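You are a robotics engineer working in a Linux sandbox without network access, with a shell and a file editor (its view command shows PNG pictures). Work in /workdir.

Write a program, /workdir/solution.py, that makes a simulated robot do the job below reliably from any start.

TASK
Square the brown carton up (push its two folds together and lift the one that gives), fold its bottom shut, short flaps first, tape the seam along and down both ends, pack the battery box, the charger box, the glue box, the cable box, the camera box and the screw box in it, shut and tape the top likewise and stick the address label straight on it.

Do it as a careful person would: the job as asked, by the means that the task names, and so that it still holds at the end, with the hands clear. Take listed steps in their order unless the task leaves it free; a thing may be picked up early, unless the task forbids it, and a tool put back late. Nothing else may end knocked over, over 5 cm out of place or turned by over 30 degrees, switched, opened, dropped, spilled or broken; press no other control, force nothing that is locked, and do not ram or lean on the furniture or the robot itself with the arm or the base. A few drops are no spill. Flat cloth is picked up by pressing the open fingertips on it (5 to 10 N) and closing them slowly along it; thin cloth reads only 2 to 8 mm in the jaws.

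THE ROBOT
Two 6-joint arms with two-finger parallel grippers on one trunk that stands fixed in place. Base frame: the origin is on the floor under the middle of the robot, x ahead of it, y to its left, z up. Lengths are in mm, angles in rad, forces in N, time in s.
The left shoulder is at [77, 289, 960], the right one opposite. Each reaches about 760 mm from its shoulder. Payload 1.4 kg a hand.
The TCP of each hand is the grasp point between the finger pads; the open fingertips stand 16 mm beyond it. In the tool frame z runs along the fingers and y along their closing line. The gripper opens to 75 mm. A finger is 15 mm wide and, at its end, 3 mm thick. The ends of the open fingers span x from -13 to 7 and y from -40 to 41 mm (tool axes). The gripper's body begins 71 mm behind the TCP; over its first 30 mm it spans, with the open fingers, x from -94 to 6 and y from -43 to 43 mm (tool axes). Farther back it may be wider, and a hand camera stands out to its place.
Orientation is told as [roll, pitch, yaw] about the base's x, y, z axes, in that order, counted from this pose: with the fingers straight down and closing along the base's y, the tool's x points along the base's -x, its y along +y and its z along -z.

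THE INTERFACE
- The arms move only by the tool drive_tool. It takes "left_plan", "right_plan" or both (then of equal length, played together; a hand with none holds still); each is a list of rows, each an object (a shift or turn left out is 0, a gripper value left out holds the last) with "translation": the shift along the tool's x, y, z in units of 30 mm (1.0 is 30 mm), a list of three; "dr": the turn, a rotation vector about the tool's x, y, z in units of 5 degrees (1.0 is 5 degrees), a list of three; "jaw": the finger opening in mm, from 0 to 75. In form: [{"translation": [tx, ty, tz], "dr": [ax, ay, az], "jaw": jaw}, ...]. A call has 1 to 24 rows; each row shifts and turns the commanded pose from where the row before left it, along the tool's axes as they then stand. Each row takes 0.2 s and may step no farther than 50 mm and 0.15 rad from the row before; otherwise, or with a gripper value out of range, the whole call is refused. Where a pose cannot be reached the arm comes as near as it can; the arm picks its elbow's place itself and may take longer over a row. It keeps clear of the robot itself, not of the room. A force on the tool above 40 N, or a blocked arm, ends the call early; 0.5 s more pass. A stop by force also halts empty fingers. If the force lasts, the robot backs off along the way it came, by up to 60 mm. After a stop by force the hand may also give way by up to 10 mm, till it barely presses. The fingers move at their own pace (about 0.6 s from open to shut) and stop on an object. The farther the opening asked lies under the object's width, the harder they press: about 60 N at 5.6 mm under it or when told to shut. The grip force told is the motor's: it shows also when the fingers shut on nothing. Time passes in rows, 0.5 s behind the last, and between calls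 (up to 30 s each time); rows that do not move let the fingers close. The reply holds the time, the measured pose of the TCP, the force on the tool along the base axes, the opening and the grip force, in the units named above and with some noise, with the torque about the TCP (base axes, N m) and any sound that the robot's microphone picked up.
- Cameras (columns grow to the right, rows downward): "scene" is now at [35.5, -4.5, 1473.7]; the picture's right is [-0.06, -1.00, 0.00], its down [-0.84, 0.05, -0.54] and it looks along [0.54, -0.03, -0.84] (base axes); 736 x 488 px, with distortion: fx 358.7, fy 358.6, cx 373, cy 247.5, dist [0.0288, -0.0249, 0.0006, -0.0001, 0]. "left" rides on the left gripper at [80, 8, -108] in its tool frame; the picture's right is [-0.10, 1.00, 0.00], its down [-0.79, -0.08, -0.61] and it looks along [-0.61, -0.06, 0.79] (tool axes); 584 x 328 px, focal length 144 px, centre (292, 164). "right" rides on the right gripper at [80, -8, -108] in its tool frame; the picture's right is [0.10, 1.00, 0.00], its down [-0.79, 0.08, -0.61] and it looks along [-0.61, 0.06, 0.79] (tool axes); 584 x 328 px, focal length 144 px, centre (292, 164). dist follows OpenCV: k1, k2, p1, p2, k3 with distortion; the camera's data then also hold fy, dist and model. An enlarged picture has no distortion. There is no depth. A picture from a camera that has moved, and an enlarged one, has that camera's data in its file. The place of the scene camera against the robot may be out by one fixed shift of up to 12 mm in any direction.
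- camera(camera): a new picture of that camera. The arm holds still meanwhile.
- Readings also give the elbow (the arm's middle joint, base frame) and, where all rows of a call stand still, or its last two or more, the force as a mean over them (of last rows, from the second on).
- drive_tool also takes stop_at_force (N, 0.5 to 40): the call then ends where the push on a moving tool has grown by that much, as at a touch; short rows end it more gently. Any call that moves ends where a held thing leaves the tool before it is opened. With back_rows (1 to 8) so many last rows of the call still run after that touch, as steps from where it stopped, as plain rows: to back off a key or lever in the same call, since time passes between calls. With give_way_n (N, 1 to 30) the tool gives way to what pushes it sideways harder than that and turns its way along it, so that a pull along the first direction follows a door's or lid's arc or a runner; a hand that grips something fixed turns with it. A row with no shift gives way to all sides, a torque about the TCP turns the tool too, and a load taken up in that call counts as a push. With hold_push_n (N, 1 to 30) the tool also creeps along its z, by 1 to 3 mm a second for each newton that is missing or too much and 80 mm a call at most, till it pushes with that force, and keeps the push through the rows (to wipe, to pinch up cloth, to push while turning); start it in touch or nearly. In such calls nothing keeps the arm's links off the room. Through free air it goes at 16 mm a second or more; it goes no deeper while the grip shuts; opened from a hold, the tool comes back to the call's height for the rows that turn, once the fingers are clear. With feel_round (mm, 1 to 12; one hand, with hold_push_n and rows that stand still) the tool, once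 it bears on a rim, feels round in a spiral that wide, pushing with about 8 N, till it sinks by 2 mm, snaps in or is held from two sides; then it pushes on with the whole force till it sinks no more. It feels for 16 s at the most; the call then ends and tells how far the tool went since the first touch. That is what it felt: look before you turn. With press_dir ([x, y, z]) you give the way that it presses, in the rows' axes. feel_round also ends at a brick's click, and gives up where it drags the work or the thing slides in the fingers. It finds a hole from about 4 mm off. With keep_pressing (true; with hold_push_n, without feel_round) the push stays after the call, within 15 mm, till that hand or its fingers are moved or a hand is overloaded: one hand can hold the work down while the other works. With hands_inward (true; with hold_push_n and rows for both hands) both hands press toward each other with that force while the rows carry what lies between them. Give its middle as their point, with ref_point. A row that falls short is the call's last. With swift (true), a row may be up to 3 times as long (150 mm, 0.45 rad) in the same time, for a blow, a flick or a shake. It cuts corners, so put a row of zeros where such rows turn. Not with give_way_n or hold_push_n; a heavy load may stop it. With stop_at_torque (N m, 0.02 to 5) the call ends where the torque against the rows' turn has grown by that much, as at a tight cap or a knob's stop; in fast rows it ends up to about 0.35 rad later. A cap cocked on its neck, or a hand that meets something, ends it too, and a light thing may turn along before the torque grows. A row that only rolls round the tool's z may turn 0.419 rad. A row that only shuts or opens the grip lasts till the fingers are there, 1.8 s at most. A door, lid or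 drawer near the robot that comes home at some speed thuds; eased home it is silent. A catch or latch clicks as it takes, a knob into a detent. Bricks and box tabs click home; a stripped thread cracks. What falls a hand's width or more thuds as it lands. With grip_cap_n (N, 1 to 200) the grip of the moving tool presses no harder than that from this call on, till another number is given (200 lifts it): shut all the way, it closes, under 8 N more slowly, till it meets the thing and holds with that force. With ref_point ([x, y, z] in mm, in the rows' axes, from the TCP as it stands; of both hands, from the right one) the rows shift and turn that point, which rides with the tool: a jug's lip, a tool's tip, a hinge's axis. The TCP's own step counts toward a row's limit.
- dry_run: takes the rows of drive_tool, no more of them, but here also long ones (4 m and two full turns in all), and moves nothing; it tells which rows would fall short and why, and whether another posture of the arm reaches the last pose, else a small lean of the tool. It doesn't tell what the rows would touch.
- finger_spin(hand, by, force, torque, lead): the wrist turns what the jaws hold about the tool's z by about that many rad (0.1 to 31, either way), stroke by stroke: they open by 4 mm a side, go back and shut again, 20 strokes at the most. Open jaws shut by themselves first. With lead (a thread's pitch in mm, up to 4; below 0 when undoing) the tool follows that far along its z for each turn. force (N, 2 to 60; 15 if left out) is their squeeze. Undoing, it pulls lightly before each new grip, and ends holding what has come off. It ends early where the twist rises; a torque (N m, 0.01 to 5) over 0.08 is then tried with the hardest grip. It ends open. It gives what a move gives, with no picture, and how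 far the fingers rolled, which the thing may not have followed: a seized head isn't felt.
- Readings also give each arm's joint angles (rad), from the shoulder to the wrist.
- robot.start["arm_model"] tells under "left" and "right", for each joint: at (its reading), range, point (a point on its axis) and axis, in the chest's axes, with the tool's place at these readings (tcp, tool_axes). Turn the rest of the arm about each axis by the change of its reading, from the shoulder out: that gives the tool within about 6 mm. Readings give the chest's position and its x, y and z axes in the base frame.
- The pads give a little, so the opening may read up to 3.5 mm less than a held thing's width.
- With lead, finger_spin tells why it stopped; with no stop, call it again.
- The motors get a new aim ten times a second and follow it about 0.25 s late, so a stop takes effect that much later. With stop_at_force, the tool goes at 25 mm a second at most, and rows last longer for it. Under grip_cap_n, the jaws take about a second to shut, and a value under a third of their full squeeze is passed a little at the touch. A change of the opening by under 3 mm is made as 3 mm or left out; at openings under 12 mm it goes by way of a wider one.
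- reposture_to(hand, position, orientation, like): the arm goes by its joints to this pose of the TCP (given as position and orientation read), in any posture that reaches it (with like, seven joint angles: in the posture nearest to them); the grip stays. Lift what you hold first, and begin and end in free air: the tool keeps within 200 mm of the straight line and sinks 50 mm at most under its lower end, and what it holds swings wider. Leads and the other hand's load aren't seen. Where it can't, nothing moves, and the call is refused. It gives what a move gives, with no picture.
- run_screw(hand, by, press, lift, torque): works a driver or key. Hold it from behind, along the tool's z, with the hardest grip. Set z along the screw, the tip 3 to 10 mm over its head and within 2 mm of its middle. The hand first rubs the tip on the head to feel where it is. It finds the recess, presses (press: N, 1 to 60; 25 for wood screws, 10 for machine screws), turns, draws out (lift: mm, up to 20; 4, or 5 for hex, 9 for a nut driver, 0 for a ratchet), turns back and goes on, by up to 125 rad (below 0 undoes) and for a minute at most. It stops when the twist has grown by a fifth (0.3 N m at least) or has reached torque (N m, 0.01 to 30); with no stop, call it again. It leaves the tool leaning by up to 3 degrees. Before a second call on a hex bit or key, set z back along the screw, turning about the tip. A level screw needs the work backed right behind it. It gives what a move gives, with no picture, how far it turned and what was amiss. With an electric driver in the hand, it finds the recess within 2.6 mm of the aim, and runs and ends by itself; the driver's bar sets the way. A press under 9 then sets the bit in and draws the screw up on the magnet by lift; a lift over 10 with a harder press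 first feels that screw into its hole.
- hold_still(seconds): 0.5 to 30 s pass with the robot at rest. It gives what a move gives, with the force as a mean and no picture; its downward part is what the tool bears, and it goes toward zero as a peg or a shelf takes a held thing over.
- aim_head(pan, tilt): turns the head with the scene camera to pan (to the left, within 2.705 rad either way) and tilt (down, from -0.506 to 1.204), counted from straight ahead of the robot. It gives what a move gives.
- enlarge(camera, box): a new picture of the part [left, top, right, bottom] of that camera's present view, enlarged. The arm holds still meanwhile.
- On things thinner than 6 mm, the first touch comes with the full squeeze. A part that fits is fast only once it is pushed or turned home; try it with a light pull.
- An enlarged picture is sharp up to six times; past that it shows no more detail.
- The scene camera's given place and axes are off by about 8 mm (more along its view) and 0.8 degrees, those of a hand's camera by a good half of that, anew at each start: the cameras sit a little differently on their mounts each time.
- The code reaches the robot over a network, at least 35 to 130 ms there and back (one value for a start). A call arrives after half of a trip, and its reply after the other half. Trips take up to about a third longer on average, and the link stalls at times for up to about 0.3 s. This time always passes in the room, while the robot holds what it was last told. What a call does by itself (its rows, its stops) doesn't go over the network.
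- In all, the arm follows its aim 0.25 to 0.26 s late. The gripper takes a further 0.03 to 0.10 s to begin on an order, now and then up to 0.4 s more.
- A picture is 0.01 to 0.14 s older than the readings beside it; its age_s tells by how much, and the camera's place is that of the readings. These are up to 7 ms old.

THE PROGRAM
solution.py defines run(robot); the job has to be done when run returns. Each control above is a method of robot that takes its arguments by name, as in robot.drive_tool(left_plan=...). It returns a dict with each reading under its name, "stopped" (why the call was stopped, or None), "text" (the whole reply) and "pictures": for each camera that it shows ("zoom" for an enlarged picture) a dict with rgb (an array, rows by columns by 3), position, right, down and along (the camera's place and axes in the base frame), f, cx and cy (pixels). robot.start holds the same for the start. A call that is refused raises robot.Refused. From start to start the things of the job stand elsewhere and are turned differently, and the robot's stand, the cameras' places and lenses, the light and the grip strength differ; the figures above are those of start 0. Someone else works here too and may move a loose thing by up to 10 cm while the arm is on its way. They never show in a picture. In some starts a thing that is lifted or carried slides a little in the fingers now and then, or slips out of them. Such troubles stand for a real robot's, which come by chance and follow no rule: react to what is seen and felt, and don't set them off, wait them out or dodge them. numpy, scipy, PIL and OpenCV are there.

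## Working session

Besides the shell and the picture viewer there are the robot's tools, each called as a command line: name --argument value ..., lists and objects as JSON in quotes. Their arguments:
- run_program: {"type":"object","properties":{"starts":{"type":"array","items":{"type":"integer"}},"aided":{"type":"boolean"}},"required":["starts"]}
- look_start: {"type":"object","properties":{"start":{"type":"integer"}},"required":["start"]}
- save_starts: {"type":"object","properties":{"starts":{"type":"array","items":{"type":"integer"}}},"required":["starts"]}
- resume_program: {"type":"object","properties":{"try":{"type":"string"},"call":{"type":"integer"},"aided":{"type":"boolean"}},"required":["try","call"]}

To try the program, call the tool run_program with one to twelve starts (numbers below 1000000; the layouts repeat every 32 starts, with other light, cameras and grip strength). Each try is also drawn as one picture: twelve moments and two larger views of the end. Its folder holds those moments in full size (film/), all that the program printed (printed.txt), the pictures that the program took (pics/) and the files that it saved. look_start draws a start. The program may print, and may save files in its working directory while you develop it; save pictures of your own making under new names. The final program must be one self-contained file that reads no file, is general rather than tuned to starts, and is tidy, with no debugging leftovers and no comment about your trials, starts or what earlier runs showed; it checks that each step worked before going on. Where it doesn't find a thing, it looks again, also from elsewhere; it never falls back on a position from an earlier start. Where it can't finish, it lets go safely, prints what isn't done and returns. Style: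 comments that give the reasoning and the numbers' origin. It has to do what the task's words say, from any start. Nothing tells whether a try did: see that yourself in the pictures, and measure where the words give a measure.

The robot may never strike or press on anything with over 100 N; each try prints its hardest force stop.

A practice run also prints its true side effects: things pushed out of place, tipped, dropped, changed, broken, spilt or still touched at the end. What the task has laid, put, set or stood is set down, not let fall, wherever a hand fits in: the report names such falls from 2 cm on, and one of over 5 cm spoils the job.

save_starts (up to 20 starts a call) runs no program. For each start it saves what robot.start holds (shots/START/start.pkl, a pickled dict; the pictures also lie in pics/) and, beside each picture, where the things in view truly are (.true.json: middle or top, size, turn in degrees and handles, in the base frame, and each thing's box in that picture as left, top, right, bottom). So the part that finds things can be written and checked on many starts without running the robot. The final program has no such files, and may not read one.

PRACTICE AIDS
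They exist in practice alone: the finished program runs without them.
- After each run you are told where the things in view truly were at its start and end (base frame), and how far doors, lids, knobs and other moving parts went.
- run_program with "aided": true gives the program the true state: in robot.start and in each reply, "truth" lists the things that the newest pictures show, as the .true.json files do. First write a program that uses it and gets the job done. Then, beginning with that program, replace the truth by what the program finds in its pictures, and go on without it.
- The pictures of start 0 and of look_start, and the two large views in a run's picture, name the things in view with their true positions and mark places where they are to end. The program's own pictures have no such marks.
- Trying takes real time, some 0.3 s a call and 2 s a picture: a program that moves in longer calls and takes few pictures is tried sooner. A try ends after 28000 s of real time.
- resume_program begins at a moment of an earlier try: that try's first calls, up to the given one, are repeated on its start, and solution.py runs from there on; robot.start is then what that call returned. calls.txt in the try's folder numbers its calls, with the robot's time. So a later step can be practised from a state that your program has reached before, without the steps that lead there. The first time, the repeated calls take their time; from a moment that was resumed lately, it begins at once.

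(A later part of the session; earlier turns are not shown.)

run_program --starts '[1130,1131,1132,1133,1134,1135,1136,1137,1138,1139,1151,1183]'

```text
start 1130: the program ran to its end; ended at 1379 s after 782 calls; force stops 0; side effects: none; picture: runs/139_start1130/film.png
truly, at the start (base frame, mm): battery box middle [378.0, -70.0, 749.0], turned -148.0 degrees; brown carton inside top [395.0, -255.0, 828.0], turned -90.0 degrees; charger box middle [348.0, 162.0, 757.0], turned -155.0 degrees; glue box middle [271.0, 159.0, 753.0], turned 82.0 degrees; cable box middle [513.0, -99.0, 752.0], turned -9.0 degrees; camera box middle [311.0, 29.0, 751.0], turned 40.0 degrees; screw box middle [433.0, 139.0, 750.0], turned -81.0 degrees; address label middle [615.0, 0.0, 815.0], turned -90.0 degrees; brown carton left bottom flap middle [350.0, -220.0, 749.0], turned to 0.0 degrees (shut 90.0, open 0.0); brown carton front bottom flap middle [346.0, -255.0, 742.0], turned to 0.0 degrees (shut 90.0, open 0.0); brown carton left wall middle [440.0, -220.0, 749.0], turned to 2.0 degrees (shut 90.0, open 0.0); brown carton back bottom flap middle [346.0, -425.0, 752.0], turned to 0.0 degrees (shut 90.0, open 0.0); brown carton back wall middle [440.0, -425.0, 752.0], turned to 178.0 degrees (shut 90.0, open 0.0); brown carton left top flap middle [530.0, -220.0, 749.0], turned to 0.0 degrees (shut 90.0, open 0.0); brown carton front top flap middle [534.0, -255.0, 742.0], turned to 0.0 degrees (shut 90.0, open 0.0); brown carton back top flap middle [534.0, -425.0, 752.0], turned to 0.0 degrees (shut 90.0, open 0.0)
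truly, at the end (base frame, mm): brown carton middle [422.0, -78.0, 792.0], turned -45.0 degrees; address label middle [330.0, -172.0, 845.0], turned -135.0 degrees; brown carton back wall middle [296.0, -197.0, 792.0], turned to 88.3 degrees (shut 90.0, open 0.0); red tape gun middle [440.0, -717.0, 769.0], turned -4.0 degrees; brown carton back top flap middle [326.0, -167.0, 843.0], turned to 90.1 degrees (shut 90.0, open 0.0)
truly, parts that move: brown carton left bottom flap turns from 90 (shut) to 0 (open) degrees: 0 at the start, -0.7 to 161 on the way, 89.7 at the end; brown carton front bottom flap turns from 90 (shut) to 0 (open) degrees: 0 at the start, -1.7 to 90.4 on the way, 90 at the end; brown carton left wall turns from 90 (shut) to 0 (open) degrees: 2 at the start, 2 to 93 on the way, 91.7 at the end; brown carton back bottom flap turns from 90 (shut) to 0 (open) degrees: 0 at the start, -2.1 to 90.5 on the way, 90 at the end; brown carton back wall turns from 90 (shut) to 0 (open) degrees: 178 at the start, 45 to 178 on the way, 88.3 at the end; brown carton left top flap turns from 90 (shut) to 0 (open) degrees: 0 at the start, -1.5 to 153.4 on the way, 90.5 at the end; brown carton front top flap turns from 90 (shut) to 0 (open) degrees: 0 at the start, -1.5 to 90.3 on the way, 90.3 at the end; brown carton back top flap turns from 90 (shut) to 0 (open) degrees: 0 at the start, 0 to 90.4 on the way, 90.1 at the end
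The parcel is packed, taped and labelled.

start 1131: the program ran to its end; ended at 1275 s after 702 calls; force stops 0; side effects: none; picture: runs/139_start1131/film.png
truly, at the start (base frame, mm): brown carton middle [427.0, -151.0, 742.0], turned -78.0 degrees; battery box middle [392.0, 48.0, 749.0], turned -101.0 degrees; brown carton inside top [384.0, -160.0, 828.0], turned -78.0 degrees; charger box middle [283.0, 315.0, 757.0], turned -88.0 degrees; glue box middle [531.0, 324.0, 753.0], turned -20.0 degrees; cable box middle [372.0, 372.0, 752.0], turned 79.0 degrees; camera box middle [521.0, 44.0, 751.0], turned -59.0 degrees; screw box middle [453.0, 137.0, 750.0], turned 5.0 degrees; address label middle [646.0, 154.0, 815.0], turned -108.0 degrees; brown carton left bottom flap middle [332.0, -135.0, 749.0], turned to 0.0 degrees (shut 90.0, open 0.0); brown carton front bottom flap middle [336.0, -170.0, 742.0], turned to 0.0 degrees (shut 90.0, open 0.0); brown carton left wall middle [420.0, -117.0, 749.0], turned to 2.0 degrees (shut 90.0, open 0.0); brown carton left top flap middle [508.0, -98.0, 749.0], turned to 0.0 degrees (shut 90.0, open 0.0); brown carton front top flap middle [519.0, -131.0, 742.0], turned to 0.0 degrees (shut 90.0, open 0.0); brown carton back bottom flap middle [371.0, -336.0, 752.0], turned to 0.0 degrees (shut 90.0, open 0.0); brown carton back wall middle [463.0, -317.0, 752.0], turned to 178.0 degrees (shut 90.0, open 0.0)
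truly, at the end (base frame, mm): brown carton middle [488.0, -31.0, 792.0], turned -44.0 degrees; address label middle [400.0, -127.0, 845.0], turned -133.0 degrees; red tape gun middle [442.0, -595.0, 769.0], turned 3.0 degrees
truly, parts that move: brown carton left bottom flap turns from 90 (shut) to 0 (open) degrees: 0 at the start, -0.3 to 155.3 on the way, 89.7 at the end; brown carton front bottom flap turns from 90 (shut) to 0 (open) degrees: 0 at the start, -0.1 to 90.5 on the way, 90 at the end; brown carton left wall turns from 90 (shut) to 0 (open) degrees: 2 at the start, 2 to 93.1 on the way, 90 at the end; brown carton left top flap turns from 90 (shut) to 0 (open) degrees: 0 at the start, 0 to 151.6 on the way, 89.9 at the end; brown carton front top flap turns from 90 (shut) to 0 (open) degrees: 0 at the start, -1.2 to 90.3 on the way, 90.2 at the end; brown carton back bottom flap turns from 90 (shut) to 0 (open) degrees: 0 at the start, 0 to 90.5 on the way, 90 at the end; brown carton back wall turns from 90 (shut) to 0 (open) degrees: 178 at the start, 45 to 178 on the way, 90 at the end; brown carton back top flap turns from 90 (shut) to 0 (open) degrees: 0 at the start, 0 to 90.3 on the way, 90.1 at the end
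The parcel is packed, taped and labelled.

start 1132: the program ran to its end; ended at 904 s after 561 calls; force stops 0; side effects: order battery on the floor; order battery was dropped, not set down; picture: runs/139_start1132/film.png
truly, at the start (base frame, mm): battery box middle [282.0, 36.0, 749.0], turned -70.0 degrees; brown carton inside top [398.0, -137.0, 828.0], turned -91.0 degrees; charger box middle [276.0, 149.0, 757.0], turned -127.0 degrees; glue box middle [397.0, 314.0, 753.0], turned -144.0 degrees; cable box middle [410.0, 71.0, 752.0], turned -25.0 degrees; camera box middle [247.0, -91.0, 751.0], turned 128.0 degrees; screw box middle [434.0, 192.0, 750.0], turned -148.0 degrees; address label middle [620.0, 85.0, 815.0], turned -100.0 degrees; brown carton left bottom flap middle [354.0, -101.0, 749.0], turned to 0.0 degrees (shut 90.0, open 0.0); brown carton front bottom flap middle [349.0, -136.0, 742.0], turned to 0.0 degrees (shut 90.0, open 0.0); brown carton left wall middle [444.0, -102.0, 749.0], turned to 2.0 degrees (shut 90.0, open 0.0); brown carton back bottom flap middle [346.0, -306.0, 752.0], turned to 0.0 degrees (shut 90.0, open 0.0); brown carton back wall middle [440.0, -307.0, 752.0], turned to 178.0 degrees (shut 90.0, open 0.0); brown carton left top flap middle [533.0, -104.0, 749.0], turned to 0.0 degrees (shut 90.0, open 0.0); brown carton front top flap middle [537.0, -139.0, 742.0], turned to 0.0 degrees (shut 90.0, open 0.0); brown carton back top flap middle [534.0, -309.0, 752.0], turned to 0.0 degrees (shut 90.0, open 0.0)
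truly, at the end (base frame, mm): brown carton middle [466.0, -50.0, 792.0], turned -92.0 degrees; brown carton inside top [379.0, -48.0, 748.0], turned -92.0 degrees; charger box middle [246.0, 386.0, 757.0], turned 90.0 degrees; glue box middle [397.0, 314.0, 753.0], turned -144.0 degrees; cable box middle [317.0, 370.0, 752.0], turned -90.0 degrees; camera box middle [393.0, 400.0, 751.0], turned 180.0 degrees; screw box middle [434.0, 192.0, 750.0], turned -148.0 degrees; address label middle [620.0, 85.0, 815.0], turned -100.0 degrees; red tape gun middle [400.0, -538.0, 769.0], turned 25.0 degrees
truly, parts that move: brown carton left bottom flap turns from 90 (shut) to 0 (open) degrees: 0 at the start, -0.9 to 157.4 on the way, 91.6 at the end; brown carton front bottom flap turns from 90 (shut) to 0 (open) degrees: 0 at the start, -0.1 to 90.5 on the way, 90.3 at the end; brown carton left wall turns from 90 (shut) to 0 (open) degrees: 2 at the start, 2 to 93.3 on the way, 88.5 at the end; brown carton back bottom flap turns from 90 (shut) to 0 (open) degrees: 0 at the start, 0 to 90.5 on the way, 90.3 at the end; brown carton back wall turns from 90 (shut) to 0 (open) degrees: 178 at the start, 45 to 178 on the way, 91.5 at the end; brown carton left top flap turns from 90 (shut) to 0 (open) degrees: 0 at the start, 0 to 0 on the way, 0 at the end; brown carton front top flap turns from 90 (shut) to 0 (open) degrees: 0 at the start, -0.2 to 0.9 on the way, 0.6 at the end; brown carton back top flap turns from 90 (shut) to 0 (open) degrees: 0 at the start, 0 to 1.1 on the way, 1.1 at the end
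pack the battery box: a move was cut short (stopped in row 5 (left hand): the held thing left the tool; the commanded pose is now the measured one)
the battery has slipped out
pack the battery box: a move was cut short (stopped in row 12 (left hand): the held thing left the tool; the commanded pose is now the measured one)
the battery has slipped out
pack the battery box: the battery is not in sight
pack the battery box: the battery is not in sight
pack the battery box: the battery is not in sight
pack the battery box: the battery is not in sight
Not done: pack the battery box; pack the charger box; pack the glue box; pack the cable box; pack the camera box; pack the screw box; fold the top flaps; tape the top; stick the label on

start 1133: the program ran to its end; ended at 1411 s after 798 calls; force stops 0; side effects: none; picture: runs/139_start1133/film.png
truly, at the start (base frame, mm): brown carton middle [492.0, -318.0, 742.0], turned -87.0 degrees; battery box middle [324.0, -95.0, 749.0], turned 121.0 degrees; brown carton inside top [447.0, -321.0, 828.0], turned -87.0 degrees; charger box middle [303.0, 120.0, 757.0], turned 20.0 degrees; glue box middle [438.0, 194.0, 753.0], turned 56.0 degrees; cable box middle [488.0, -93.0, 752.0], turned 176.0 degrees; camera box middle [536.0, 166.0, 751.0], turned 54.0 degrees; screw box middle [537.0, 76.0, 750.0], turned -118.0 degrees; address label middle [615.0, 0.0, 815.0], turned -90.0 degrees; brown carton left bottom flap middle [400.0, -288.0, 749.0], turned to 0.0 degrees (shut 90.0, open 0.0); brown carton front bottom flap middle [398.0, -324.0, 742.0], turned to 0.0 degrees (shut 90.0, open 0.0); brown carton left wall middle [490.0, -283.0, 749.0], turned to 2.0 degrees (shut 90.0, open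 0.0); brown carton back bottom flap middle [407.0, -493.0, 752.0], turned to 0.0 degrees (shut 90.0, open 0.0); brown carton left top flap middle [579.0, -278.0, 749.0], turned to 0.0 degrees (shut 90.0, open 0.0); brown carton front top flap middle [585.0, -313.0, 742.0], turned to 0.0 degrees (shut 90.0, open 0.0); brown carton back wall middle [501.0, -488.0, 752.0], turned to 178.0 degrees (shut 90.0, open 0.0)
truly, at the end (base frame, mm): brown carton middle [449.0, -96.0, 792.0], turned -44.0 degrees; address label middle [358.0, -193.0, 845.0], turned -134.0 degrees; brown carton back wall middle [327.0, -220.0, 792.0], turned to 89.4 degrees (shut 90.0, open 0.0); red tape gun middle [441.0, -715.0, 769.0], turned -5.0 degrees; brown carton back top flap middle [357.0, -189.0, 843.0], turned to 90.1 degrees (shut 90.0, open 0.0)
truly, parts that move: brown carton left bottom flap turns from 90 (shut) to 0 (open) degrees: 0 at the start, -2 to 153.5 on the way, 89.7 at the end; brown carton front bottom flap turns from 90 (shut) to 0 (open) degrees: 0 at the start, -1.7 to 90.5 on the way, 90 at the end; brown carton left wall turns from 90 (shut) to 0 (open) degrees: 2 at the start, 2 to 93.2 on the way, 90.6 at the end; brown carton back bottom flap turns from 90 (shut) to 0 (open) degrees: 0 at the start, -2 to 90.4 on the way, 90 at the end; brown carton left top flap turns from 90 (shut) to 0 (open) degrees: 0 at the start, 0 to 152.8 on the way, 90.3 at the end; brown carton front top flap turns from 90 (shut) to 0 (open) degrees: 0 at the start, -1.5 to 90.3 on the way, 90.2 at the end; brown carton back wall turns from 90 (shut) to 0 (open) degrees: 178 at the start, 45 to 178 on the way, 89.4 at the end; brown carton back top flap turns from 90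 (shut) to 0 (open) degrees: 0 at the start, -0.2 to 90.3 on the way, 90.1 at the end
The parcel is packed, taped and labelled.

start 1134: the program ran to its end; ended at 1886 s after 1062 calls; force stops 1, the hardest at 40 N; side effects: none; picture: runs/139_start1134/film.png
truly, at the start (base frame, mm): battery box middle [285.0, -15.0, 749.0], turned 2.0 degrees; brown carton inside top [345.0, -205.0, 828.0], turned -90.0 degrees; charger box middle [240.0, 65.0, 757.0], turned -93.0 degrees; glue box middle [343.0, 63.0, 753.0], turned 13.0 degrees; cable box middle [415.0, -15.0, 752.0], turned -2.0 degrees; camera box middle [421.0, 141.0, 751.0], turned 111.0 degrees; screw box middle [286.0, 201.0, 750.0], turned 6.0 degrees; address label middle [565.0, 50.0, 815.0], turned -90.0 degrees; brown carton left bottom flap middle [300.0, -170.0, 749.0], turned to 0.0 degrees (shut 90.0, open 0.0); brown carton front bottom flap middle [296.0, -205.0, 742.0], turned to 0.0 degrees (shut 90.0, open 0.0); brown carton left wall middle [390.0, -170.0, 749.0], turned to 2.0 degrees (shut 90.0, open 0.0); brown carton left top flap middle [480.0, -170.0, 749.0], turned to 0.0 degrees (shut 90.0, open 0.0); brown carton back bottom flap middle [296.0, -375.0, 752.0], turned to 0.0 degrees (shut 90.0, open 0.0); brown carton back wall middle [390.0, -375.0, 752.0], turned to 178.0 degrees (shut 90.0, open 0.0); brown carton front top flap middle [484.0, -205.0, 742.0], turned to 0.0 degrees (shut 90.0, open 0.0); brown carton back top flap middle [484.0, -375.0, 752.0], turned to 0.0 degrees (shut 90.0, open 0.0)
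truly, at the end (base frame, mm): brown carton middle [490.0, -131.0, 792.0], turned -58.0 degrees; address label middle [379.0, -208.0, 845.0], turned -148.0 degrees; red tape gun middle [391.0, -665.0, 769.0], turned -5.0 degrees; brown carton back wall middle [340.0, -218.0, 792.0], turned to 87.9 degrees (shut 90.0, open 0.0); brown carton back top flap middle [376.0, -195.0, 843.0], turned to 90.1 degrees (shut 90.0, open 0.0); brown carton right top flap middle [458.0, -241.0, 836.0], turned to 94.4 degrees (shut 90.0, open 0.0)
truly, parts that move: brown carton left bottom flap turns from 90 (shut) to 0 (open) degrees: 0 at the start, -0.2 to 166.1 on the way, 89.7 at the end; brown carton front bottom flap turns from 90 (shut) to 0 (open) degrees: 0 at the start, -3.2 to 90.5 on the way, 90 at the end; brown carton left wall turns from 90 (shut) to 0 (open) degrees: 2 at the start, 2 to 93 on the way, 92.1 at the end; brown carton left top flap turns from 90 (shut) to 0 (open) degrees: 0 at the start, 0 to 149.5 on the way, 90.1 at the end; brown carton back bottom flap turns from 90 (shut) to 0 (open) degrees: 0 at the start, -3.4 to 90.6 on the way, 90 at the end; brown carton back wall turns from 90 (shut) to 0 (open) degrees: 178 at the start, 45 to 178 on the way, 87.9 at the end; brown carton front top flap turns from 90 (shut) to 0 (open) degrees: 0 at the start, -5.1 to 90.4 on the way, 90.3 at the end; brown carton back top flap turns from 90 (shut) to 0 (open) degrees: 0 at the start, -0.6 to 90.3 on the way, 90.1 at the end
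fold the bottom flaps: a long flap springs back too far
pack the cable box: the fingers did not close on the cable
pack the camera box: the carton is not where it was
stick the label on: a move was cut short (stopped in row 1 (left hand): the force on the tool passed its limit at 40 N (the readings are from after the stop); the commanded pose is now the measured one)
The parcel is packed, taped and labelled.

start 1135: the program ran to its end; ended at 1615 s after 935 calls; force stops 0; side effects: none; picture: runs/139_start1135/film.png
truly, at the start (base frame, mm): brown carton middle [495.0, -231.0, 742.0], turned -76.0 degrees; battery box middle [428.0, 159.0, 749.0], turned 4.0 degrees; brown carton inside top [452.0, -242.0, 828.0], turned -76.0 degrees; charger box middle [525.0, 56.0, 757.0], turned 91.0 degrees; glue box middle [490.0, 362.0, 753.0], turned -143.0 degrees; cable box middle [618.0, 113.0, 752.0], turned -106.0 degrees; camera box middle [493.0, 264.0, 751.0], turned -168.0 degrees; screw box middle [611.0, -43.0, 750.0], turned -157.0 degrees; address label middle [596.0, 263.0, 815.0], turned -95.0 degrees; brown carton left bottom flap middle [399.0, -219.0, 749.0], turned to 0.0 degrees (shut 90.0, open 0.0); brown carton front bottom flap middle [404.0, -254.0, 742.0], turned to 0.0 degrees (shut 90.0, open 0.0); brown carton left wall middle [486.0, -197.0, 749.0], turned to 2.0 degrees (shut 90.0, open 0.0); brown carton left top flap middle [573.0, -175.0, 749.0], turned to 0.0 degrees (shut 90.0, open 0.0); brown carton front top flap middle [586.0, -208.0, 742.0], turned to 0.0 degrees (shut 90.0, open 0.0); label feeder middle [622.0, 261.0, 777.0], turned -95.0 degrees
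truly, at the end (base frame, mm): brown carton middle [505.0, -29.0, 792.0], turned -43.0 degrees; address label middle [415.0, -126.0, 845.0], turned -133.0 degrees
truly, parts that move: brown carton left bottom flap turns from 90 (shut) to 0 (open) degrees: 0 at the start, -1 to 156.3 on the way, 89.7 at the end; brown carton front bottom flap turns from 90 (shut) to 0 (open) degrees: 0 at the start, -0.9 to 90.4 on the way, 90 at the end; brown carton left wall turns from 90 (shut) to 0 (open) degrees: 2 at the start, 2 to 93.2 on the way, 91.9 at the end; brown carton left top flap turns from 90 (shut) to 0 (open) degrees: 0 at the start, -0.1 to 149.2 on the way, 90.4 at the end; brown carton front top flap turns from 90 (shut) to 0 (open) degrees: 0 at the start, -1.6 to 90.4 on the way, 90.3 at the end; brown carton back bottom flap turns from 90 (shut) to 0 (open) degrees: 0 at the start, -1.2 to 90.4 on the way, 90 at the end; brown carton back wall turns from 90 (shut) to 0 (open) degrees: 178 at the start, 45 to 178 on the way, 88.1 at the end; brown carton back top flap turns from 90 (shut) to 0 (open) degrees: 0 at the start, 0 to 90.3 on the way, 90.1 at the end
square the carton up: the right hand cannot reach [ 448. -545.  783.]
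square the carton up: the right hand cannot reach [ 454. -549.  783.]
fold the top flaps: a move was cut short (stopped in row 2 (right hand): the arm was blocked (hand on something outside); the commanded pose is now the measured one)
The parcel is packed, taped and labelled.

start 1136: the program ran to its end; ended at 1373 s after 772 calls; force stops 1, the hardest at 40 N; side effects: none; picture: runs/139_start1136/film.png
truly, at the start (base frame, mm): brown carton middle [473.0, -89.0, 742.0], turned -79.0 degrees; battery box middle [499.0, 137.0, 749.0], turned -145.0 degrees; brown carton inside top [429.0, -97.0, 828.0], turned -79.0 degrees; charger box middle [501.0, 250.0, 757.0], turned -119.0 degrees; glue box middle [520.0, 388.0, 753.0], turned -87.0 degrees; cable box middle [605.0, 243.0, 752.0], turned -1.0 degrees; camera box middle [602.0, 406.0, 751.0], turned -20.0 degrees; screw box middle [403.0, 315.0, 750.0], turned -59.0 degrees; address label middle [754.0, 228.0, 815.0], turned -60.0 degrees; brown carton left bottom flap middle [377.0, -72.0, 749.0], turned to 0.0 degrees (shut 90.0, open 0.0); brown carton front bottom flap middle [380.0, -107.0, 742.0], turned to 0.0 degrees (shut 90.0, open 0.0); brown carton left wall middle [466.0, -54.0, 749.0], turned to 2.0 degrees (shut 90.0, open 0.0); brown carton back bottom flap middle [414.0, -274.0, 752.0], turned to 0.0 degrees (shut 90.0, open 0.0); brown carton left top flap middle [554.0, -37.0, 749.0], turned to 0.0 degrees (shut 90.0, open 0.0); brown carton back wall middle [506.0, -255.0, 752.0], turned to 178.0 degrees (shut 90.0, open 0.0)
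truly, at the end (base frame, mm): brown carton middle [496.0, -33.0, 792.0], turned -45.0 degrees; address label middle [407.0, -127.0, 845.0], turned -135.0 degrees
truly, parts that move: brown carton left bottom flap turns from 90 (shut) to 0 (open) degrees: 0 at the start, -0.4 to 157 on the way, 89.7 at the end; brown carton front bottom flap turns from 90 (shut) to 0 (open) degrees: 0 at the start, -0.1 to 90.6 on the way, 90 at the end; brown carton left wall turns from 90 (shut) to 0 (open) degrees: 2 at the start, 2 to 93 on the way, 89.7 at the end; brown carton back bottom flap turns from 90 (shut) to 0 (open) degrees: 0 at the start, 0 to 90.5 on the way, 90 at the end; brown carton left top flap turns from 90 (shut) to 0 (open) degrees: 0 at the start, -0.2 to 157.4 on the way, 93 at the end; brown carton back wall turns from 90 (shut) to 0 (open) degrees: 178 at the start, 45 to 178 on the way, 90.3 at the end; brown carton front top flap turns from 90 (shut) to 0 (open) degrees: 0 at the start, -1.5 to 90.5 on the way, 90.4 at the end; brown carton back top flap turns from 90 (shut) to 0 (open) degrees: 0 at the start, 0 to 90.5 on the way, 90.3 at the end
square the carton up: a move was cut short (stopped in row 11 (right hand): the force on the tool passed its limit at 40 N (the readings are from after the stop); the commanded pose is now the measured one)
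stick the label on: the hand is caught on its way to the label
The parcel is packed, taped and labelled.

start 1137: the program ran to its end; ended at 1374 s after 780 calls; force stops 0; side effects: none; picture: runs/139_start1137/film.png
truly, at the start (base frame, mm): battery box middle [440.0, 125.0, 749.0], turned -5.0 degrees; brown carton inside top [478.0, -110.0, 828.0], turned -105.0 degrees; charger box middle [372.0, 358.0, 757.0], turned 110.0 degrees; glue box middle [646.0, 340.0, 753.0], turned 147.0 degrees; cable box middle [500.0, 373.0, 752.0], turned -43.0 degrees; camera box middle [488.0, 252.0, 751.0], turned -101.0 degrees; screw box middle [588.0, 140.0, 750.0], turned -66.0 degrees; address label middle [699.0, 165.0, 815.0], turned -111.0 degrees; brown carton front bottom flap middle [431.0, -97.0, 742.0], turned to 0.0 degrees (shut 90.0, open 0.0); brown carton left bottom flap middle [444.0, -64.0, 749.0], turned to 0.0 degrees (shut 90.0, open 0.0); brown carton back bottom flap middle [385.0, -261.0, 752.0], turned to 0.0 degrees (shut 90.0, open 0.0); brown carton left wall middle [530.0, -88.0, 749.0], turned to 2.0 degrees (shut 90.0, open 0.0); brown carton right bottom flap middle [380.0, -296.0, 745.0], turned to -0.0 degrees (shut 90.0, open 0.0); brown carton back wall middle [476.0, -286.0, 752.0], turned to 178.0 degrees (shut 90.0, open 0.0); brown carton left top flap middle [617.0, -112.0, 749.0], turned to 0.0 degrees (shut 90.0, open 0.0); brown carton back top flap middle [566.0, -311.0, 752.0], turned to 0.0 degrees (shut 90.0, open 0.0)
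truly, at the end (base frame, mm): brown carton middle [516.0, -11.0, 792.0], turned -43.0 degrees; address label middle [432.0, -110.0, 845.0], turned -132.0 degrees
truly, parts that move: brown carton front bottom flap turns from 90 (shut) to 0 (open) degrees: 0 at the start, -0.1 to 90.5 on the way, 90 at the end; brown carton left bottom flap turns from 90 (shut) to 0 (open) degrees: 0 at the start, 0 to 156 on the way, 89.7 at the end; brown carton back bottom flap turns from 90 (shut) to 0 (open) degrees: 0 at the start, 0 to 90.5 on the way, 90 at the end; brown carton left wall turns from 90 (shut) to 0 (open) degrees: 2 at the start, 2 to 93 on the way, 90.1 at the end; brown carton right bottom flap turns from 90 (shut) to 0 (open) degrees: -0 at the start, -0 to 153 on the way, 89.7 at the end; brown carton back wall turns from 90 (shut) to 0 (open) degrees: 178 at the start, 45 to 178 on the way, 89.9 at the end; brown carton left top flap turns from 90 (shut) to 0 (open) degrees: 0 at the start, 0 to 158.8 on the way, 93.8 at the end; brown carton back top flap turns from 90 (shut) to 0 (open) degrees: 0 at the start, 0 to 90.5 on the way, 90.3 at the end
put the tape gun back: a move was cut short (stopped in row 6 (right hand): the held thing left the tool; the commanded pose is now the measured one)
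the gun has slipped out
The parcel is packed, taped and labelled.

start 1138: the program ran to its end; ended at 1424 s after 810 calls; force stops 0; side effects: none; picture: runs/139_start1138/film.png
truly, at the start (base frame, mm): brown carton middle [364.0, -332.0, 742.0], turned -91.0 degrees; battery box middle [304.0, -118.0, 749.0], turned 38.0 degrees; brown carton inside top [320.0, -331.0, 828.0], turned -91.0 degrees; charger box middle [377.0, 21.0, 757.0], turned 16.0 degrees; glue box middle [275.0, 40.0, 753.0], turned 54.0 degrees; cable box middle [442.0, -74.0, 752.0], turned -14.0 degrees; camera box middle [328.0, 143.0, 751.0], turned 112.0 degrees; screw box middle [482.0, 42.0, 750.0], turned -46.0 degrees; address label middle [581.0, 20.0, 815.0], turned -90.0 degrees; brown carton left bottom flap middle [275.0, -295.0, 749.0], turned to 0.0 degrees (shut 90.0, open 0.0); brown carton front bottom flap middle [271.0, -330.0, 742.0], turned to 0.0 degrees (shut 90.0, open 0.0); brown carton left wall middle [365.0, -297.0, 749.0], turned to 2.0 degrees (shut 90.0, open 0.0); brown carton left top flap middle [455.0, -299.0, 749.0], turned to 0.0 degrees (shut 90.0, open 0.0); brown carton front top flap middle [458.0, -335.0, 742.0], turned to 0.0 degrees (shut 90.0, open 0.0); brown carton back bottom flap middle [267.0, -500.0, 752.0], turned to 0.0 degrees (shut 90.0, open 0.0); brown carton back wall middle [360.0, -502.0, 752.0], turned to 178.0 degrees (shut 90.0, open 0.0)
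truly, at the end (base frame, mm): brown carton middle [520.0, -84.0, 792.0], turned -45.0 degrees; brown carton inside top [459.0, -146.0, 748.0], turned -45.0 degrees; address label middle [432.0, -183.0, 845.0], turned -135.0 degrees; red tape gun middle [429.0, -679.0, 769.0], turned -6.0 degrees
truly, parts that move: brown carton left bottom flap turns from 90 (shut) to 0 (open) degrees: 0 at the start, -1.1 to 160.5 on the way, 89.7 at the end; brown carton front bottom flap turns from 90 (shut) to 0 (open) degrees: 0 at the start, -1.6 to 90.4 on the way, 90 at the end; brown carton left wall turns from 90 (shut) to 0 (open) degrees: 2 at the start, 2 to 93 on the way, 91.5 at the end; brown carton left top flap turns from 90 (shut) to 0 (open) degrees: 0 at the start, 0 to 150.3 on the way, 90 at the end; brown carton front top flap turns from 90 (shut) to 0 (open) degrees: 0 at the start, 0 to 90.3 on the way, 90.2 at the end; brown carton back bottom flap turns from 90 (shut) to 0 (open) degrees: 0 at the start, -1.6 to 90.4 on the way, 90 at the end; brown carton back wall turns from 90 (shut) to 0 (open) degrees: 178 at the start, 45 to 178 on the way, 88.5 at the end; brown carton back top flap turns from 90 (shut) to 0 (open) degrees: 0 at the start, 0 to 90.3 on the way, 90.1 at the end
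make room: a move was cut short (stopped in row 5 (left hand): the held thing left the tool; the commanded pose is now the measured one)
the screw has slipped out
make room: a move was cut short (stopped in row 4 (left hand): the held thing left the tool; the commanded pose is now the measured one)
the camera has slipped out
The parcel is packed, taped and labelled.

start 1139: the program ran to its end; ended at 1272 s after 720 calls; force stops 0; side effects: none; picture: runs/139_start1139/film.png
truly, at the start (base frame, mm): battery box middle [333.0, 139.0, 749.0], turned -29.0 degrees; brown carton inside top [439.0, -35.0, 828.0], turned -75.0 degrees; charger box middle [343.0, 254.0, 757.0], turned -23.0 degrees; glue box middle [514.0, 265.0, 753.0], turned 80.0 degrees; cable box middle [320.0, 376.0, 752.0], turned -53.0 degrees; camera box middle [673.0, 101.0, 751.0], turned -119.0 degrees; screw box middle [440.0, 265.0, 750.0], turned 91.0 degrees; address label middle [633.0, 225.0, 815.0], turned -80.0 degrees; brown carton left bottom flap middle [386.0, -13.0, 749.0], turned to 0.0 degrees (shut 90.0, open 0.0); brown carton front bottom flap middle [391.0, -48.0, 742.0], turned to 0.0 degrees (shut 90.0, open 0.0); brown carton left wall middle [473.0, 11.0, 749.0], turned to 2.0 degrees (shut 90.0, open 0.0); brown carton back bottom flap middle [436.0, -211.0, 752.0], turned to 0.0 degrees (shut 90.0, open 0.0); brown carton back wall middle [526.0, -187.0, 752.0], turned to 178.0 degrees (shut 90.0, open 0.0); brown carton left top flap middle [560.0, 34.0, 749.0], turned to 0.0 degrees (shut 90.0, open 0.0); brown carton back top flap middle [617.0, -162.0, 752.0], turned to 0.0 degrees (shut 90.0, open 0.0); label feeder middle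 [659.0, 230.0, 777.0], turned -80.0 degrees
truly, at the end (base frame, mm): brown carton middle [496.0, -41.0, 792.0], turned -48.0 degrees; address label middle [403.0, -130.0, 845.0], turned -137.0 degrees
truly, parts that move: brown carton left bottom flap turns from 90 (shut) to 0 (open) degrees: 0 at the start, 0 to 156 on the way, 89.7 at the end; brown carton front bottom flap turns from 90 (shut) to 0 (open) degrees: 0 at the start, -0.1 to 90.4 on the way, 90 at the end; brown carton left wall turns from 90 (shut) to 0 (open) degrees: 2 at the start, 2 to 92.9 on the way, 87.8 at the end; brown carton back bottom flap turns from 90 (shut) to 0 (open) degrees: 0 at the start, 0 to 90.4 on the way, 90 at the end; brown carton back wall turns from 90 (shut) to 0 (open) degrees: 178 at the start, 45 to 178 on the way, 92.2 at the end; brown carton left top flap turns from 90 (shut) to 0 (open) degrees: 0 at the start, -0.1 to 156.7 on the way, 92.3 at the end; brown carton back top flap turns from 90 (shut) to 0 (open) degrees: 0 at the start, 0 to 90.3 on the way, 90.1 at the end; brown carton front top flap turns from 90 (shut) to 0 (open) degrees: 0 at the start, -1.5 to 90.3 on the way, 90.2 at the end
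tape the bottom: a move was cut short (stopped in row 9 (right hand): the held thing left the tool; the commanded pose is now the measured one)
the gun has slipped out
The parcel is packed, taped and labelled.

start 1151: the program ran to its end; ended at 1397 s after 815 calls; force stops 0; side effects: none; picture: runs/139_start1151/film.png
truly, at the start (base frame, mm): battery box middle [328.0, 129.0, 749.0], turned -31.0 degrees; brown carton inside top [372.0, -164.0, 828.0], turned -84.0 degrees; charger box middle [671.0, 227.0, 757.0], turned -136.0 degrees; glue box middle [369.0, 299.0, 753.0], turned -85.0 degrees; cable box middle [423.0, 5.0, 752.0], turned 3.0 degrees; camera box middle [554.0, 219.0, 751.0], turned 177.0 degrees; screw box middle [463.0, 128.0, 750.0], turned -125.0 degrees; address label middle [615.0, 100.0, 815.0], turned -90.0 degrees; brown carton left bottom flap middle [323.0, -133.0, 749.0], turned to 0.0 degrees (shut 90.0, open 0.0); brown carton front bottom flap middle [323.0, -169.0, 742.0], turned to 0.0 degrees (shut 90.0, open 0.0); brown carton left wall middle [413.0, -124.0, 749.0], turned to 2.0 degrees (shut 90.0, open 0.0); brown carton left top flap middle [502.0, -115.0, 749.0], turned to 0.0 degrees (shut 90.0, open 0.0); brown carton front top flap middle [510.0, -150.0, 742.0], turned to 0.0 degrees (shut 90.0, open 0.0); brown carton back bottom flap middle [340.0, -338.0, 752.0], turned to 0.0 degrees (shut 90.0, open 0.0); brown carton back wall middle [433.0, -328.0, 752.0], turned to 178.0 degrees (shut 90.0, open 0.0); brown carton back top flap middle [527.0, -319.0, 752.0], turned to 0.0 degrees (shut 90.0, open 0.0)
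truly, at the end (base frame, mm): brown carton middle [510.0, -48.0, 792.0], turned -46.0 degrees; address label middle [422.0, -146.0, 845.0], turned -135.0 degrees; red tape gun middle [484.0, -566.0, 769.0], turned 11.0 degrees
truly, parts that move: brown carton left bottom flap turns from 90 (shut) to 0 (open) degrees: 0 at the start, 0 to 156.8 on the way, 89.7 at the end; brown carton front bottom flap turns from 90 (shut) to 0 (open) degrees: 0 at the start, -1.6 to 90.4 on the way, 90 at the end; brown carton left wall turns from 90 (shut) to 0 (open) degrees: 2 at the start, 2 to 92.9 on the way, 87.8 at the end; brown carton left top flap turns from 90 (shut) to 0 (open) degrees: 0 at the start, -1.3 to 155.4 on the way, 91.8 at the end; brown carton front top flap turns from 90 (shut) to 0 (open) degrees: 0 at the start, -1.5 to 90.3 on the way, 90.3 at the end; brown carton back bottom flap turns from 90 (shut) to 0 (open) degrees: 0 at the start, -1.6 to 90.4 on the way, 90 at the end; brown carton back wall turns from 90 (shut) to 0 (open) degrees: 178 at the start, 45 to 178 on the way, 92.2 at the end; brown carton back top flap turns from 90 (shut) to 0 (open) degrees: 0 at the start, -0.3 to 90.3 on the way, 90.1 at the end
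make room: the charger could not be picked up
The parcel is packed, taped and labelled.

start 1183: the program ran to its end; ended at 1496 s after 843 calls; force stops 0; side effects: none; picture: runs/139_start1183/film.png
truly, at the start (base frame, mm): brown carton middle [416.0, -159.0, 742.0], turned -84.0 degrees; battery box middle [328.0, 129.0, 749.0], turned -31.0 degrees; brown carton inside top [372.0, -164.0, 828.0], turned -84.0 degrees; charger box middle [671.0, 226.0, 757.0], turned -136.0 degrees; glue box middle [369.0, 299.0, 753.0], turned -85.0 degrees; cable box middle [423.0, 5.0, 752.0], turned 3.0 degrees; camera box middle [554.0, 219.0, 751.0], turned 177.0 degrees; screw box middle [463.0, 127.0, 750.0], turned -125.0 degrees; address label middle [615.0, 100.0, 815.0], turned -90.0 degrees; brown carton left bottom flap middle [323.0, -133.0, 749.0], turned to 0.0 degrees (shut 90.0, open 0.0); brown carton front bottom flap middle [323.0, -169.0, 742.0], turned to 0.0 degrees (shut 90.0, open 0.0); brown carton left wall middle [413.0, -124.0, 749.0], turned to 2.0 degrees (shut 90.0, open 0.0); brown carton back bottom flap middle [340.0, -338.0, 752.0], turned to 0.0 degrees (shut 90.0, open 0.0); brown carton back wall middle [433.0, -328.0, 752.0], turned to 178.0 degrees (shut 90.0, open 0.0); brown carton left top flap middle [502.0, -116.0, 749.0], turned to 0.0 degrees (shut 90.0, open 0.0); brown carton front top flap middle [509.0, -150.0, 742.0], turned to 0.0 degrees (shut 90.0, open 0.0)
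truly, at the end (base frame, mm): brown carton middle [518.0, -44.0, 792.0], turned -47.0 degrees; address label middle [425.0, -136.0, 845.0], turned -138.0 degrees; red tape gun middle [480.0, -567.0, 769.0], turned 12.0 degrees
truly, parts that move: brown carton left bottom flap turns from 90 (shut) to 0 (open) degrees: 0 at the start, -0.9 to 158.4 on the way, 89.7 at the end; brown carton front bottom flap turns from 90 (shut) to 0 (open) degrees: 0 at the start, -0.1 to 90.5 on the way, 90 at the end; brown carton left wall turns from 90 (shut) to 0 (open) degrees: 2 at the start, 2 to 93 on the way, 87.9 at the end; brown carton back bottom flap turns from 90 (shut) to 0 (open) degrees: 0 at the start, 0 to 90.6 on the way, 90 at the end; brown carton back wall turns from 90 (shut) to 0 (open) degrees: 178 at the start, 45 to 178 on the way, 92.1 at the end; brown carton left top flap turns from 90 (shut) to 0 (open) degrees: 0 at the start, 0 to 164.1 on the way, 97.2 at the end; brown carton front top flap turns from 90 (shut) to 0 (open) degrees: 0 at the start, -1.5 to 90.4 on the way, 90.3 at the end; brown carton back top flap turns from 90 (shut) to 0 (open) degrees: 0 at the start, -0.2 to 90.3 on the way, 90.1 at the end
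tape the top: a move was cut short (row 7 (row 7: the arm would meet the other arm; short by 6.0 mm and 0.0 rad))
The parcel is packed, taped and labelled.
```

```bash
cd /workdir && grep -n 'EXC\|=====\|PLAN' runs/139_start1132/log.txt | cut -c1-220 | head -40; n=$(grep -n '===== pack the battery' runs/139_start1132/log.txt | cut -d: -f1); sed -n "$n,+95p" runs/139_start1132/log.txt | cut -c1-210
```

```text
1:[  0    0] ===== look round
41:[ 48   83] PLAN [385. -50.   0.] [ 430. -105.   44.] [385. -50.   0.] [ 470. -180.   -8.] table [ 195. -902.  815.  428.] board [ 672.  -290.5   -5.8]
51:[ 48   83] ===== make room
176:[133  196] ===== square the carton up
251:[195  319] ===== turn its bottom up
284:[215  352] ===== fold the bottom flaps
331:[261  453] ===== tape the bottom
466:[353  619] ===== stand it upright
536:[403  708] ===== pack the battery box
551:[416  724]   EXC take Failed('a move was cut short (stopped in row 5 (left hand): the held thing left the tool; the commanded pose is now the measured one)')
552:[416  724]  EXC pack Failed('a move was cut short (stopped in row 5 (left hand): the held thing left the tool; the commanded pose is now the measured one)')
577:[439  762]  EXC pack Failed('a move was cut short (stopped in row 12 (left hand): the held thing left the tool; the commanded pose is now the measured one)')
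591:[465  794]   EXC refind Failed('the battery is not in sight')
592:[465  794]  EXC pack Failed('the battery is not in sight')
605:[490  822]   EXC refind Failed('the battery is not in sight')
606:[490  822]  EXC pack Failed('the battery is not in sight')
619:[515  850]   EXC refind Failed('the battery is not in sight')
620:[515  850]  EXC pack Failed('the battery is not in sight')
633:[540  878]   EXC refind Failed('the battery is not in sight')
634:[540  878]  EXC pack Failed('the battery is not in sight')
639:[543  881] ===== put the tape gun back
662:[560  901] ===== clear the hands
[403  708] ===== pack the battery box
[403  708] > pack battery
[404  708]  FIT carton 0.99 [404] [378.8 -48.8  -2.   88.5  90.   90.   90.   90.    0.2   0.   -0.4   1.1   3. ] | true 
[404  708]  > refind battery
[404  708]  > take battery
[405  713]   m21 l:[245 258 801] lag[ 0 -2  1] P[0 0 0] w75 
[406  713]   FIT battery 1.00 [406] [245.  273.8 -90.5] | true None
[407  714]   m2 l:[243 257 774] lag[ 2 -1  1] P[0 0 0] w75 
[408  715]   m1 l:[242 258 773] lag[ 3 -2  2] P[0 0 0] w75 
[409  716]   m1 l:[247 256 775] lag[-2  0  0] P[0 0 0] w75 
[410  716]   m1 l:[248 255 776] lag[-3  0 -1] P[0 0 0] w75 
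[411  718]   m4 l:[246 255 748] lag[-2  1 -2] P[0 0 0] w75 
[412  720]   m1 l:[245 256 747] lag[0 0 0] P[0 0 0] w52 
[413  720]   m1 l:[245 256 747] lag[0 0 0] P[0 0 0] w52 
[416  724]   m5 l:[243 256 803] lag[0 0 0] P[0 0 0] w0 
[416  724]   EXC take Failed('a move was cut short (stopped in row 5 (left hand): the held thing left the tool; the commanded pose is now the measured one)')
[416  724]  EXC pack Failed('a move was cut short (stopped in row 5 (left hand): the held thing left the tool; the commanded pose is now the measured one)')
[416  724] > back_off
[417  725]  m3 l:[243 256 803] lag[0 0 0] P[0 0 0] w0 r:[ 151 -544  984] lag[0 0 0] P[0 0 0] w0 
[418  727]  m6 l:[242 263 872] lag[ 1 -1  0] P[0 0 0] w0 
[419  728]  m1 r:[ 151 -544  984] lag[0 0 0] P[0 0 0] w0 
[419  728] > pack battery
[420  733]  m21 l:[151 542 983] lag[0 1 1] P[0 0 0] w0 
[421  733]  FIT carton 0.99 [421] [378.7 -48.7  -2.   88.4  90.   90.   90.   90.    0.2   0.   -0.3   1.1   3. ] | true 
[422  738]  m24 l:[431  35 971] lag[-53 -96   0] P[0 0 0] w0 
[423  739]  m3 l:[376 -59 970] lag[ 2 -2  1] P[0 0 0] w0 
[424  739]  > refind battery
[425  745]   m24 l:[217 537 982] lag[-66   6   2] P[0 0 0] w0 
[426  746]   m3 l:[151 542 984] lag[1 0 0] P[0 0 0] w0 
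[429  747]   FIT battery 1.00 [429] [243.6 266.6 -93.2] | true None
[429  747]   FIT battery 1.00 [429] [243.6 266.6 -93.2] | true None
[429  747]  > take battery
[430  750]   m11 l:[245 284 802] lag[0 0 0] P[0 0 0] w74 
[431  750]   FIT battery 1.00 [431] [244.7 266.1 -93.2] | true None
[432  751]   m2 l:[245 284 774] lag[0 0 1] P[0 0 0] w74 
[433  753]   m4 l:[244 284 745] lag[2 0 1] P[0 0 0] w74 
[434  754]   m1 l:[243 284 745] lag[3 0 2] P[0 0 0] w51 
[435  755]   m1 l:[243 284 745] lag[3 0 2] P[0 0 0] w51 
[436  756]   m5 l:[244 284 800] lag[2 0 2] P[0 0 0] w51 
[436  756]  > refind battery
[439  762]  m24 l:[284 236 875] lag[0 0 0] P[0 0 0] w0 
[439  762]  EXC pack Failed('a move was cut short (stopped in row 12 (left hand): the held thing left the tool; the commanded pose is now the measured one)')
[439  762] > back_off
[440  763]  m3 l:[284 236 875] lag[0 0 0] P[0 0 0] w0 r:[ 151 -544  984] lag[0 0 0] P[0 0 0] w0 
[441  764]  m6 l:[280 234 944] lag[ 0 -1  1] P[0 0 0] w0 
[442  765]  m1 r:[ 151 -544  984] lag[0 0 0] P[0 0 0] w0 
[442  765] > pack battery
[443  768]  m11 l:[150 544 983] lag[ 1 -2  1] P[0 0 0] w0 
[444  768]  FIT carton 0.99 [444] [378.7 -48.7  -1.9  88.5  90.   90.   90.   90.    0.2   0.   -0.3   1.1   3. ] | true 
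[445  774]  m24 l:[435  35 970] lag[-57 -96   2] P[0 0 0] w0 
[446  775]  m3 l:[379 -60 970] lag[0 0 1] P[0 0 0] w0 
[447  775]  > refind battery
[448  780]   m24 l:[217 538 982] lag[-65   5   2] P[0 0 0] w0 
[449  781]   m3 l:[151 543 984] lag[ 1 -1  0] P[0 0 0] w0 
[457  787]   > push_off battery
[465  794]   EXC refind Failed('the battery is not in sight')
[465  794]  EXC pack Failed('the battery is not in sight')
[465  794] > back_off
[466  795]  m3 l:[150 542 984] lag[0 1 0] P[0 0 0] w0 r:[ 151 -544  983] lag[0 0 0] P[0 0 0] w0 
[467  795]  m1 l:[150 542 985] lag[0 1 0] P[0 0 0] w0 
[468  796]  m1 r:[ 151 -544  983] lag[0 0 0] P[0 0 0] w0 
[468  796] > pack battery
[469  796]  FIT carton 0.99 [469] [378.8 -48.6  -2.   88.4  90.   90.   90.   90.    0.2   0.   -0.4   1.1   3. ] | true 
[470  802]  m24 l:[435  36 971] lag[-57 -96   1] P[0 0 0] w0 
[471  803]  m3 l:[379 -65 971] lag[-1  4  1] P[0 0 0] w0 
[472  803]  > refind battery
[473  808]   m24 l:[218 538 983] lag[-66   5   1] P[0 0 0] w0 
[474  810]   m3 l:[153 542 984] lag[-1  1  0] P[0 0 0] w0 
[482  816]   > push_off battery
[490  822]   EXC refind Failed('the battery is not in sight')
[490  822]  EXC pack Failed('the battery is not in sight')
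[490  822] > back_off
[491  823]  m3 l:[153 540 984] lag[0 2 0] P[0 0 0] w0 r:[ 151 -544  984] lag[0 0 0] P[0 0 0] w0 
[492  824]  m1 l:[153 540 984] lag[0 2 0] P[0 0 0] w0 
[493  824]  m1 r:[ 151 -544  984] lag[0 0 0] P[0 0 0] w0 
[493  824] > pack battery
[494  824]  FIT carton 0.99 [494] [378.8 -48.8  -2.   88.5  90.   90.   90.   90.    0.2   0.   -0.4   1.    3. ] | true 
[495  830]  m24 l:[432  31 973] lag[-53 -92  -2] P[0 0 0] w0 
[496  831]  m3 l:[378 -63 971] lag[1 2 0] P[0 0 0] w0 
[497  831]  > refind battery
[498  837]   m24 l:[216 539 984] lag[-65   4   0] P[0 0 0] w0 
[499  838]   m3 l:[150 544 984] lag[ 1 -1  0] P[0 0 0] w0 
[507  844]   > push_off battery
[515  850]   EXC refind Failed('the battery is not in sight')
[515  850]  EXC pack Failed('the battery is not in sight')
[515  850] > back_off
[516  851]  m3 l:[149 543 984] lag[1 0 0] P[0 0 0] w0 r:[ 152 -545  984] lag[0 0 0] P[0 0 0] w0 
[517  852]  m1 l:[149 543 984] lag[1 0 0] P[0 0 0] w0 
[518  853]  m1 r:[ 152 -545  984] lag[0 0 0] P[0 0 0] w0 
[518  853] > pack battery
[519  853]  FIT carton 1.00 [519] [378.8 -48.7  -1.9  88.5  90.   90.   90.   90.    0.2   0.   -0.3   1.    3. ] | true 
[520  858]  m24 l:[434  31 974] lag[-56 -91  -2] P[0 0 0] w0 
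[521  860]  m3 l:[379 -66 973] lag[-1  5 -2] P[0 0 0] w0 
[522  860]  > refind battery
[523  865]   m24 l:[216 540 983] lag[-65   3   1] P[0 0 0] w0 
[524  866]   m3 l:[151 544 983] lag[ 0 -1  1] P[0 0 0] w0 
```

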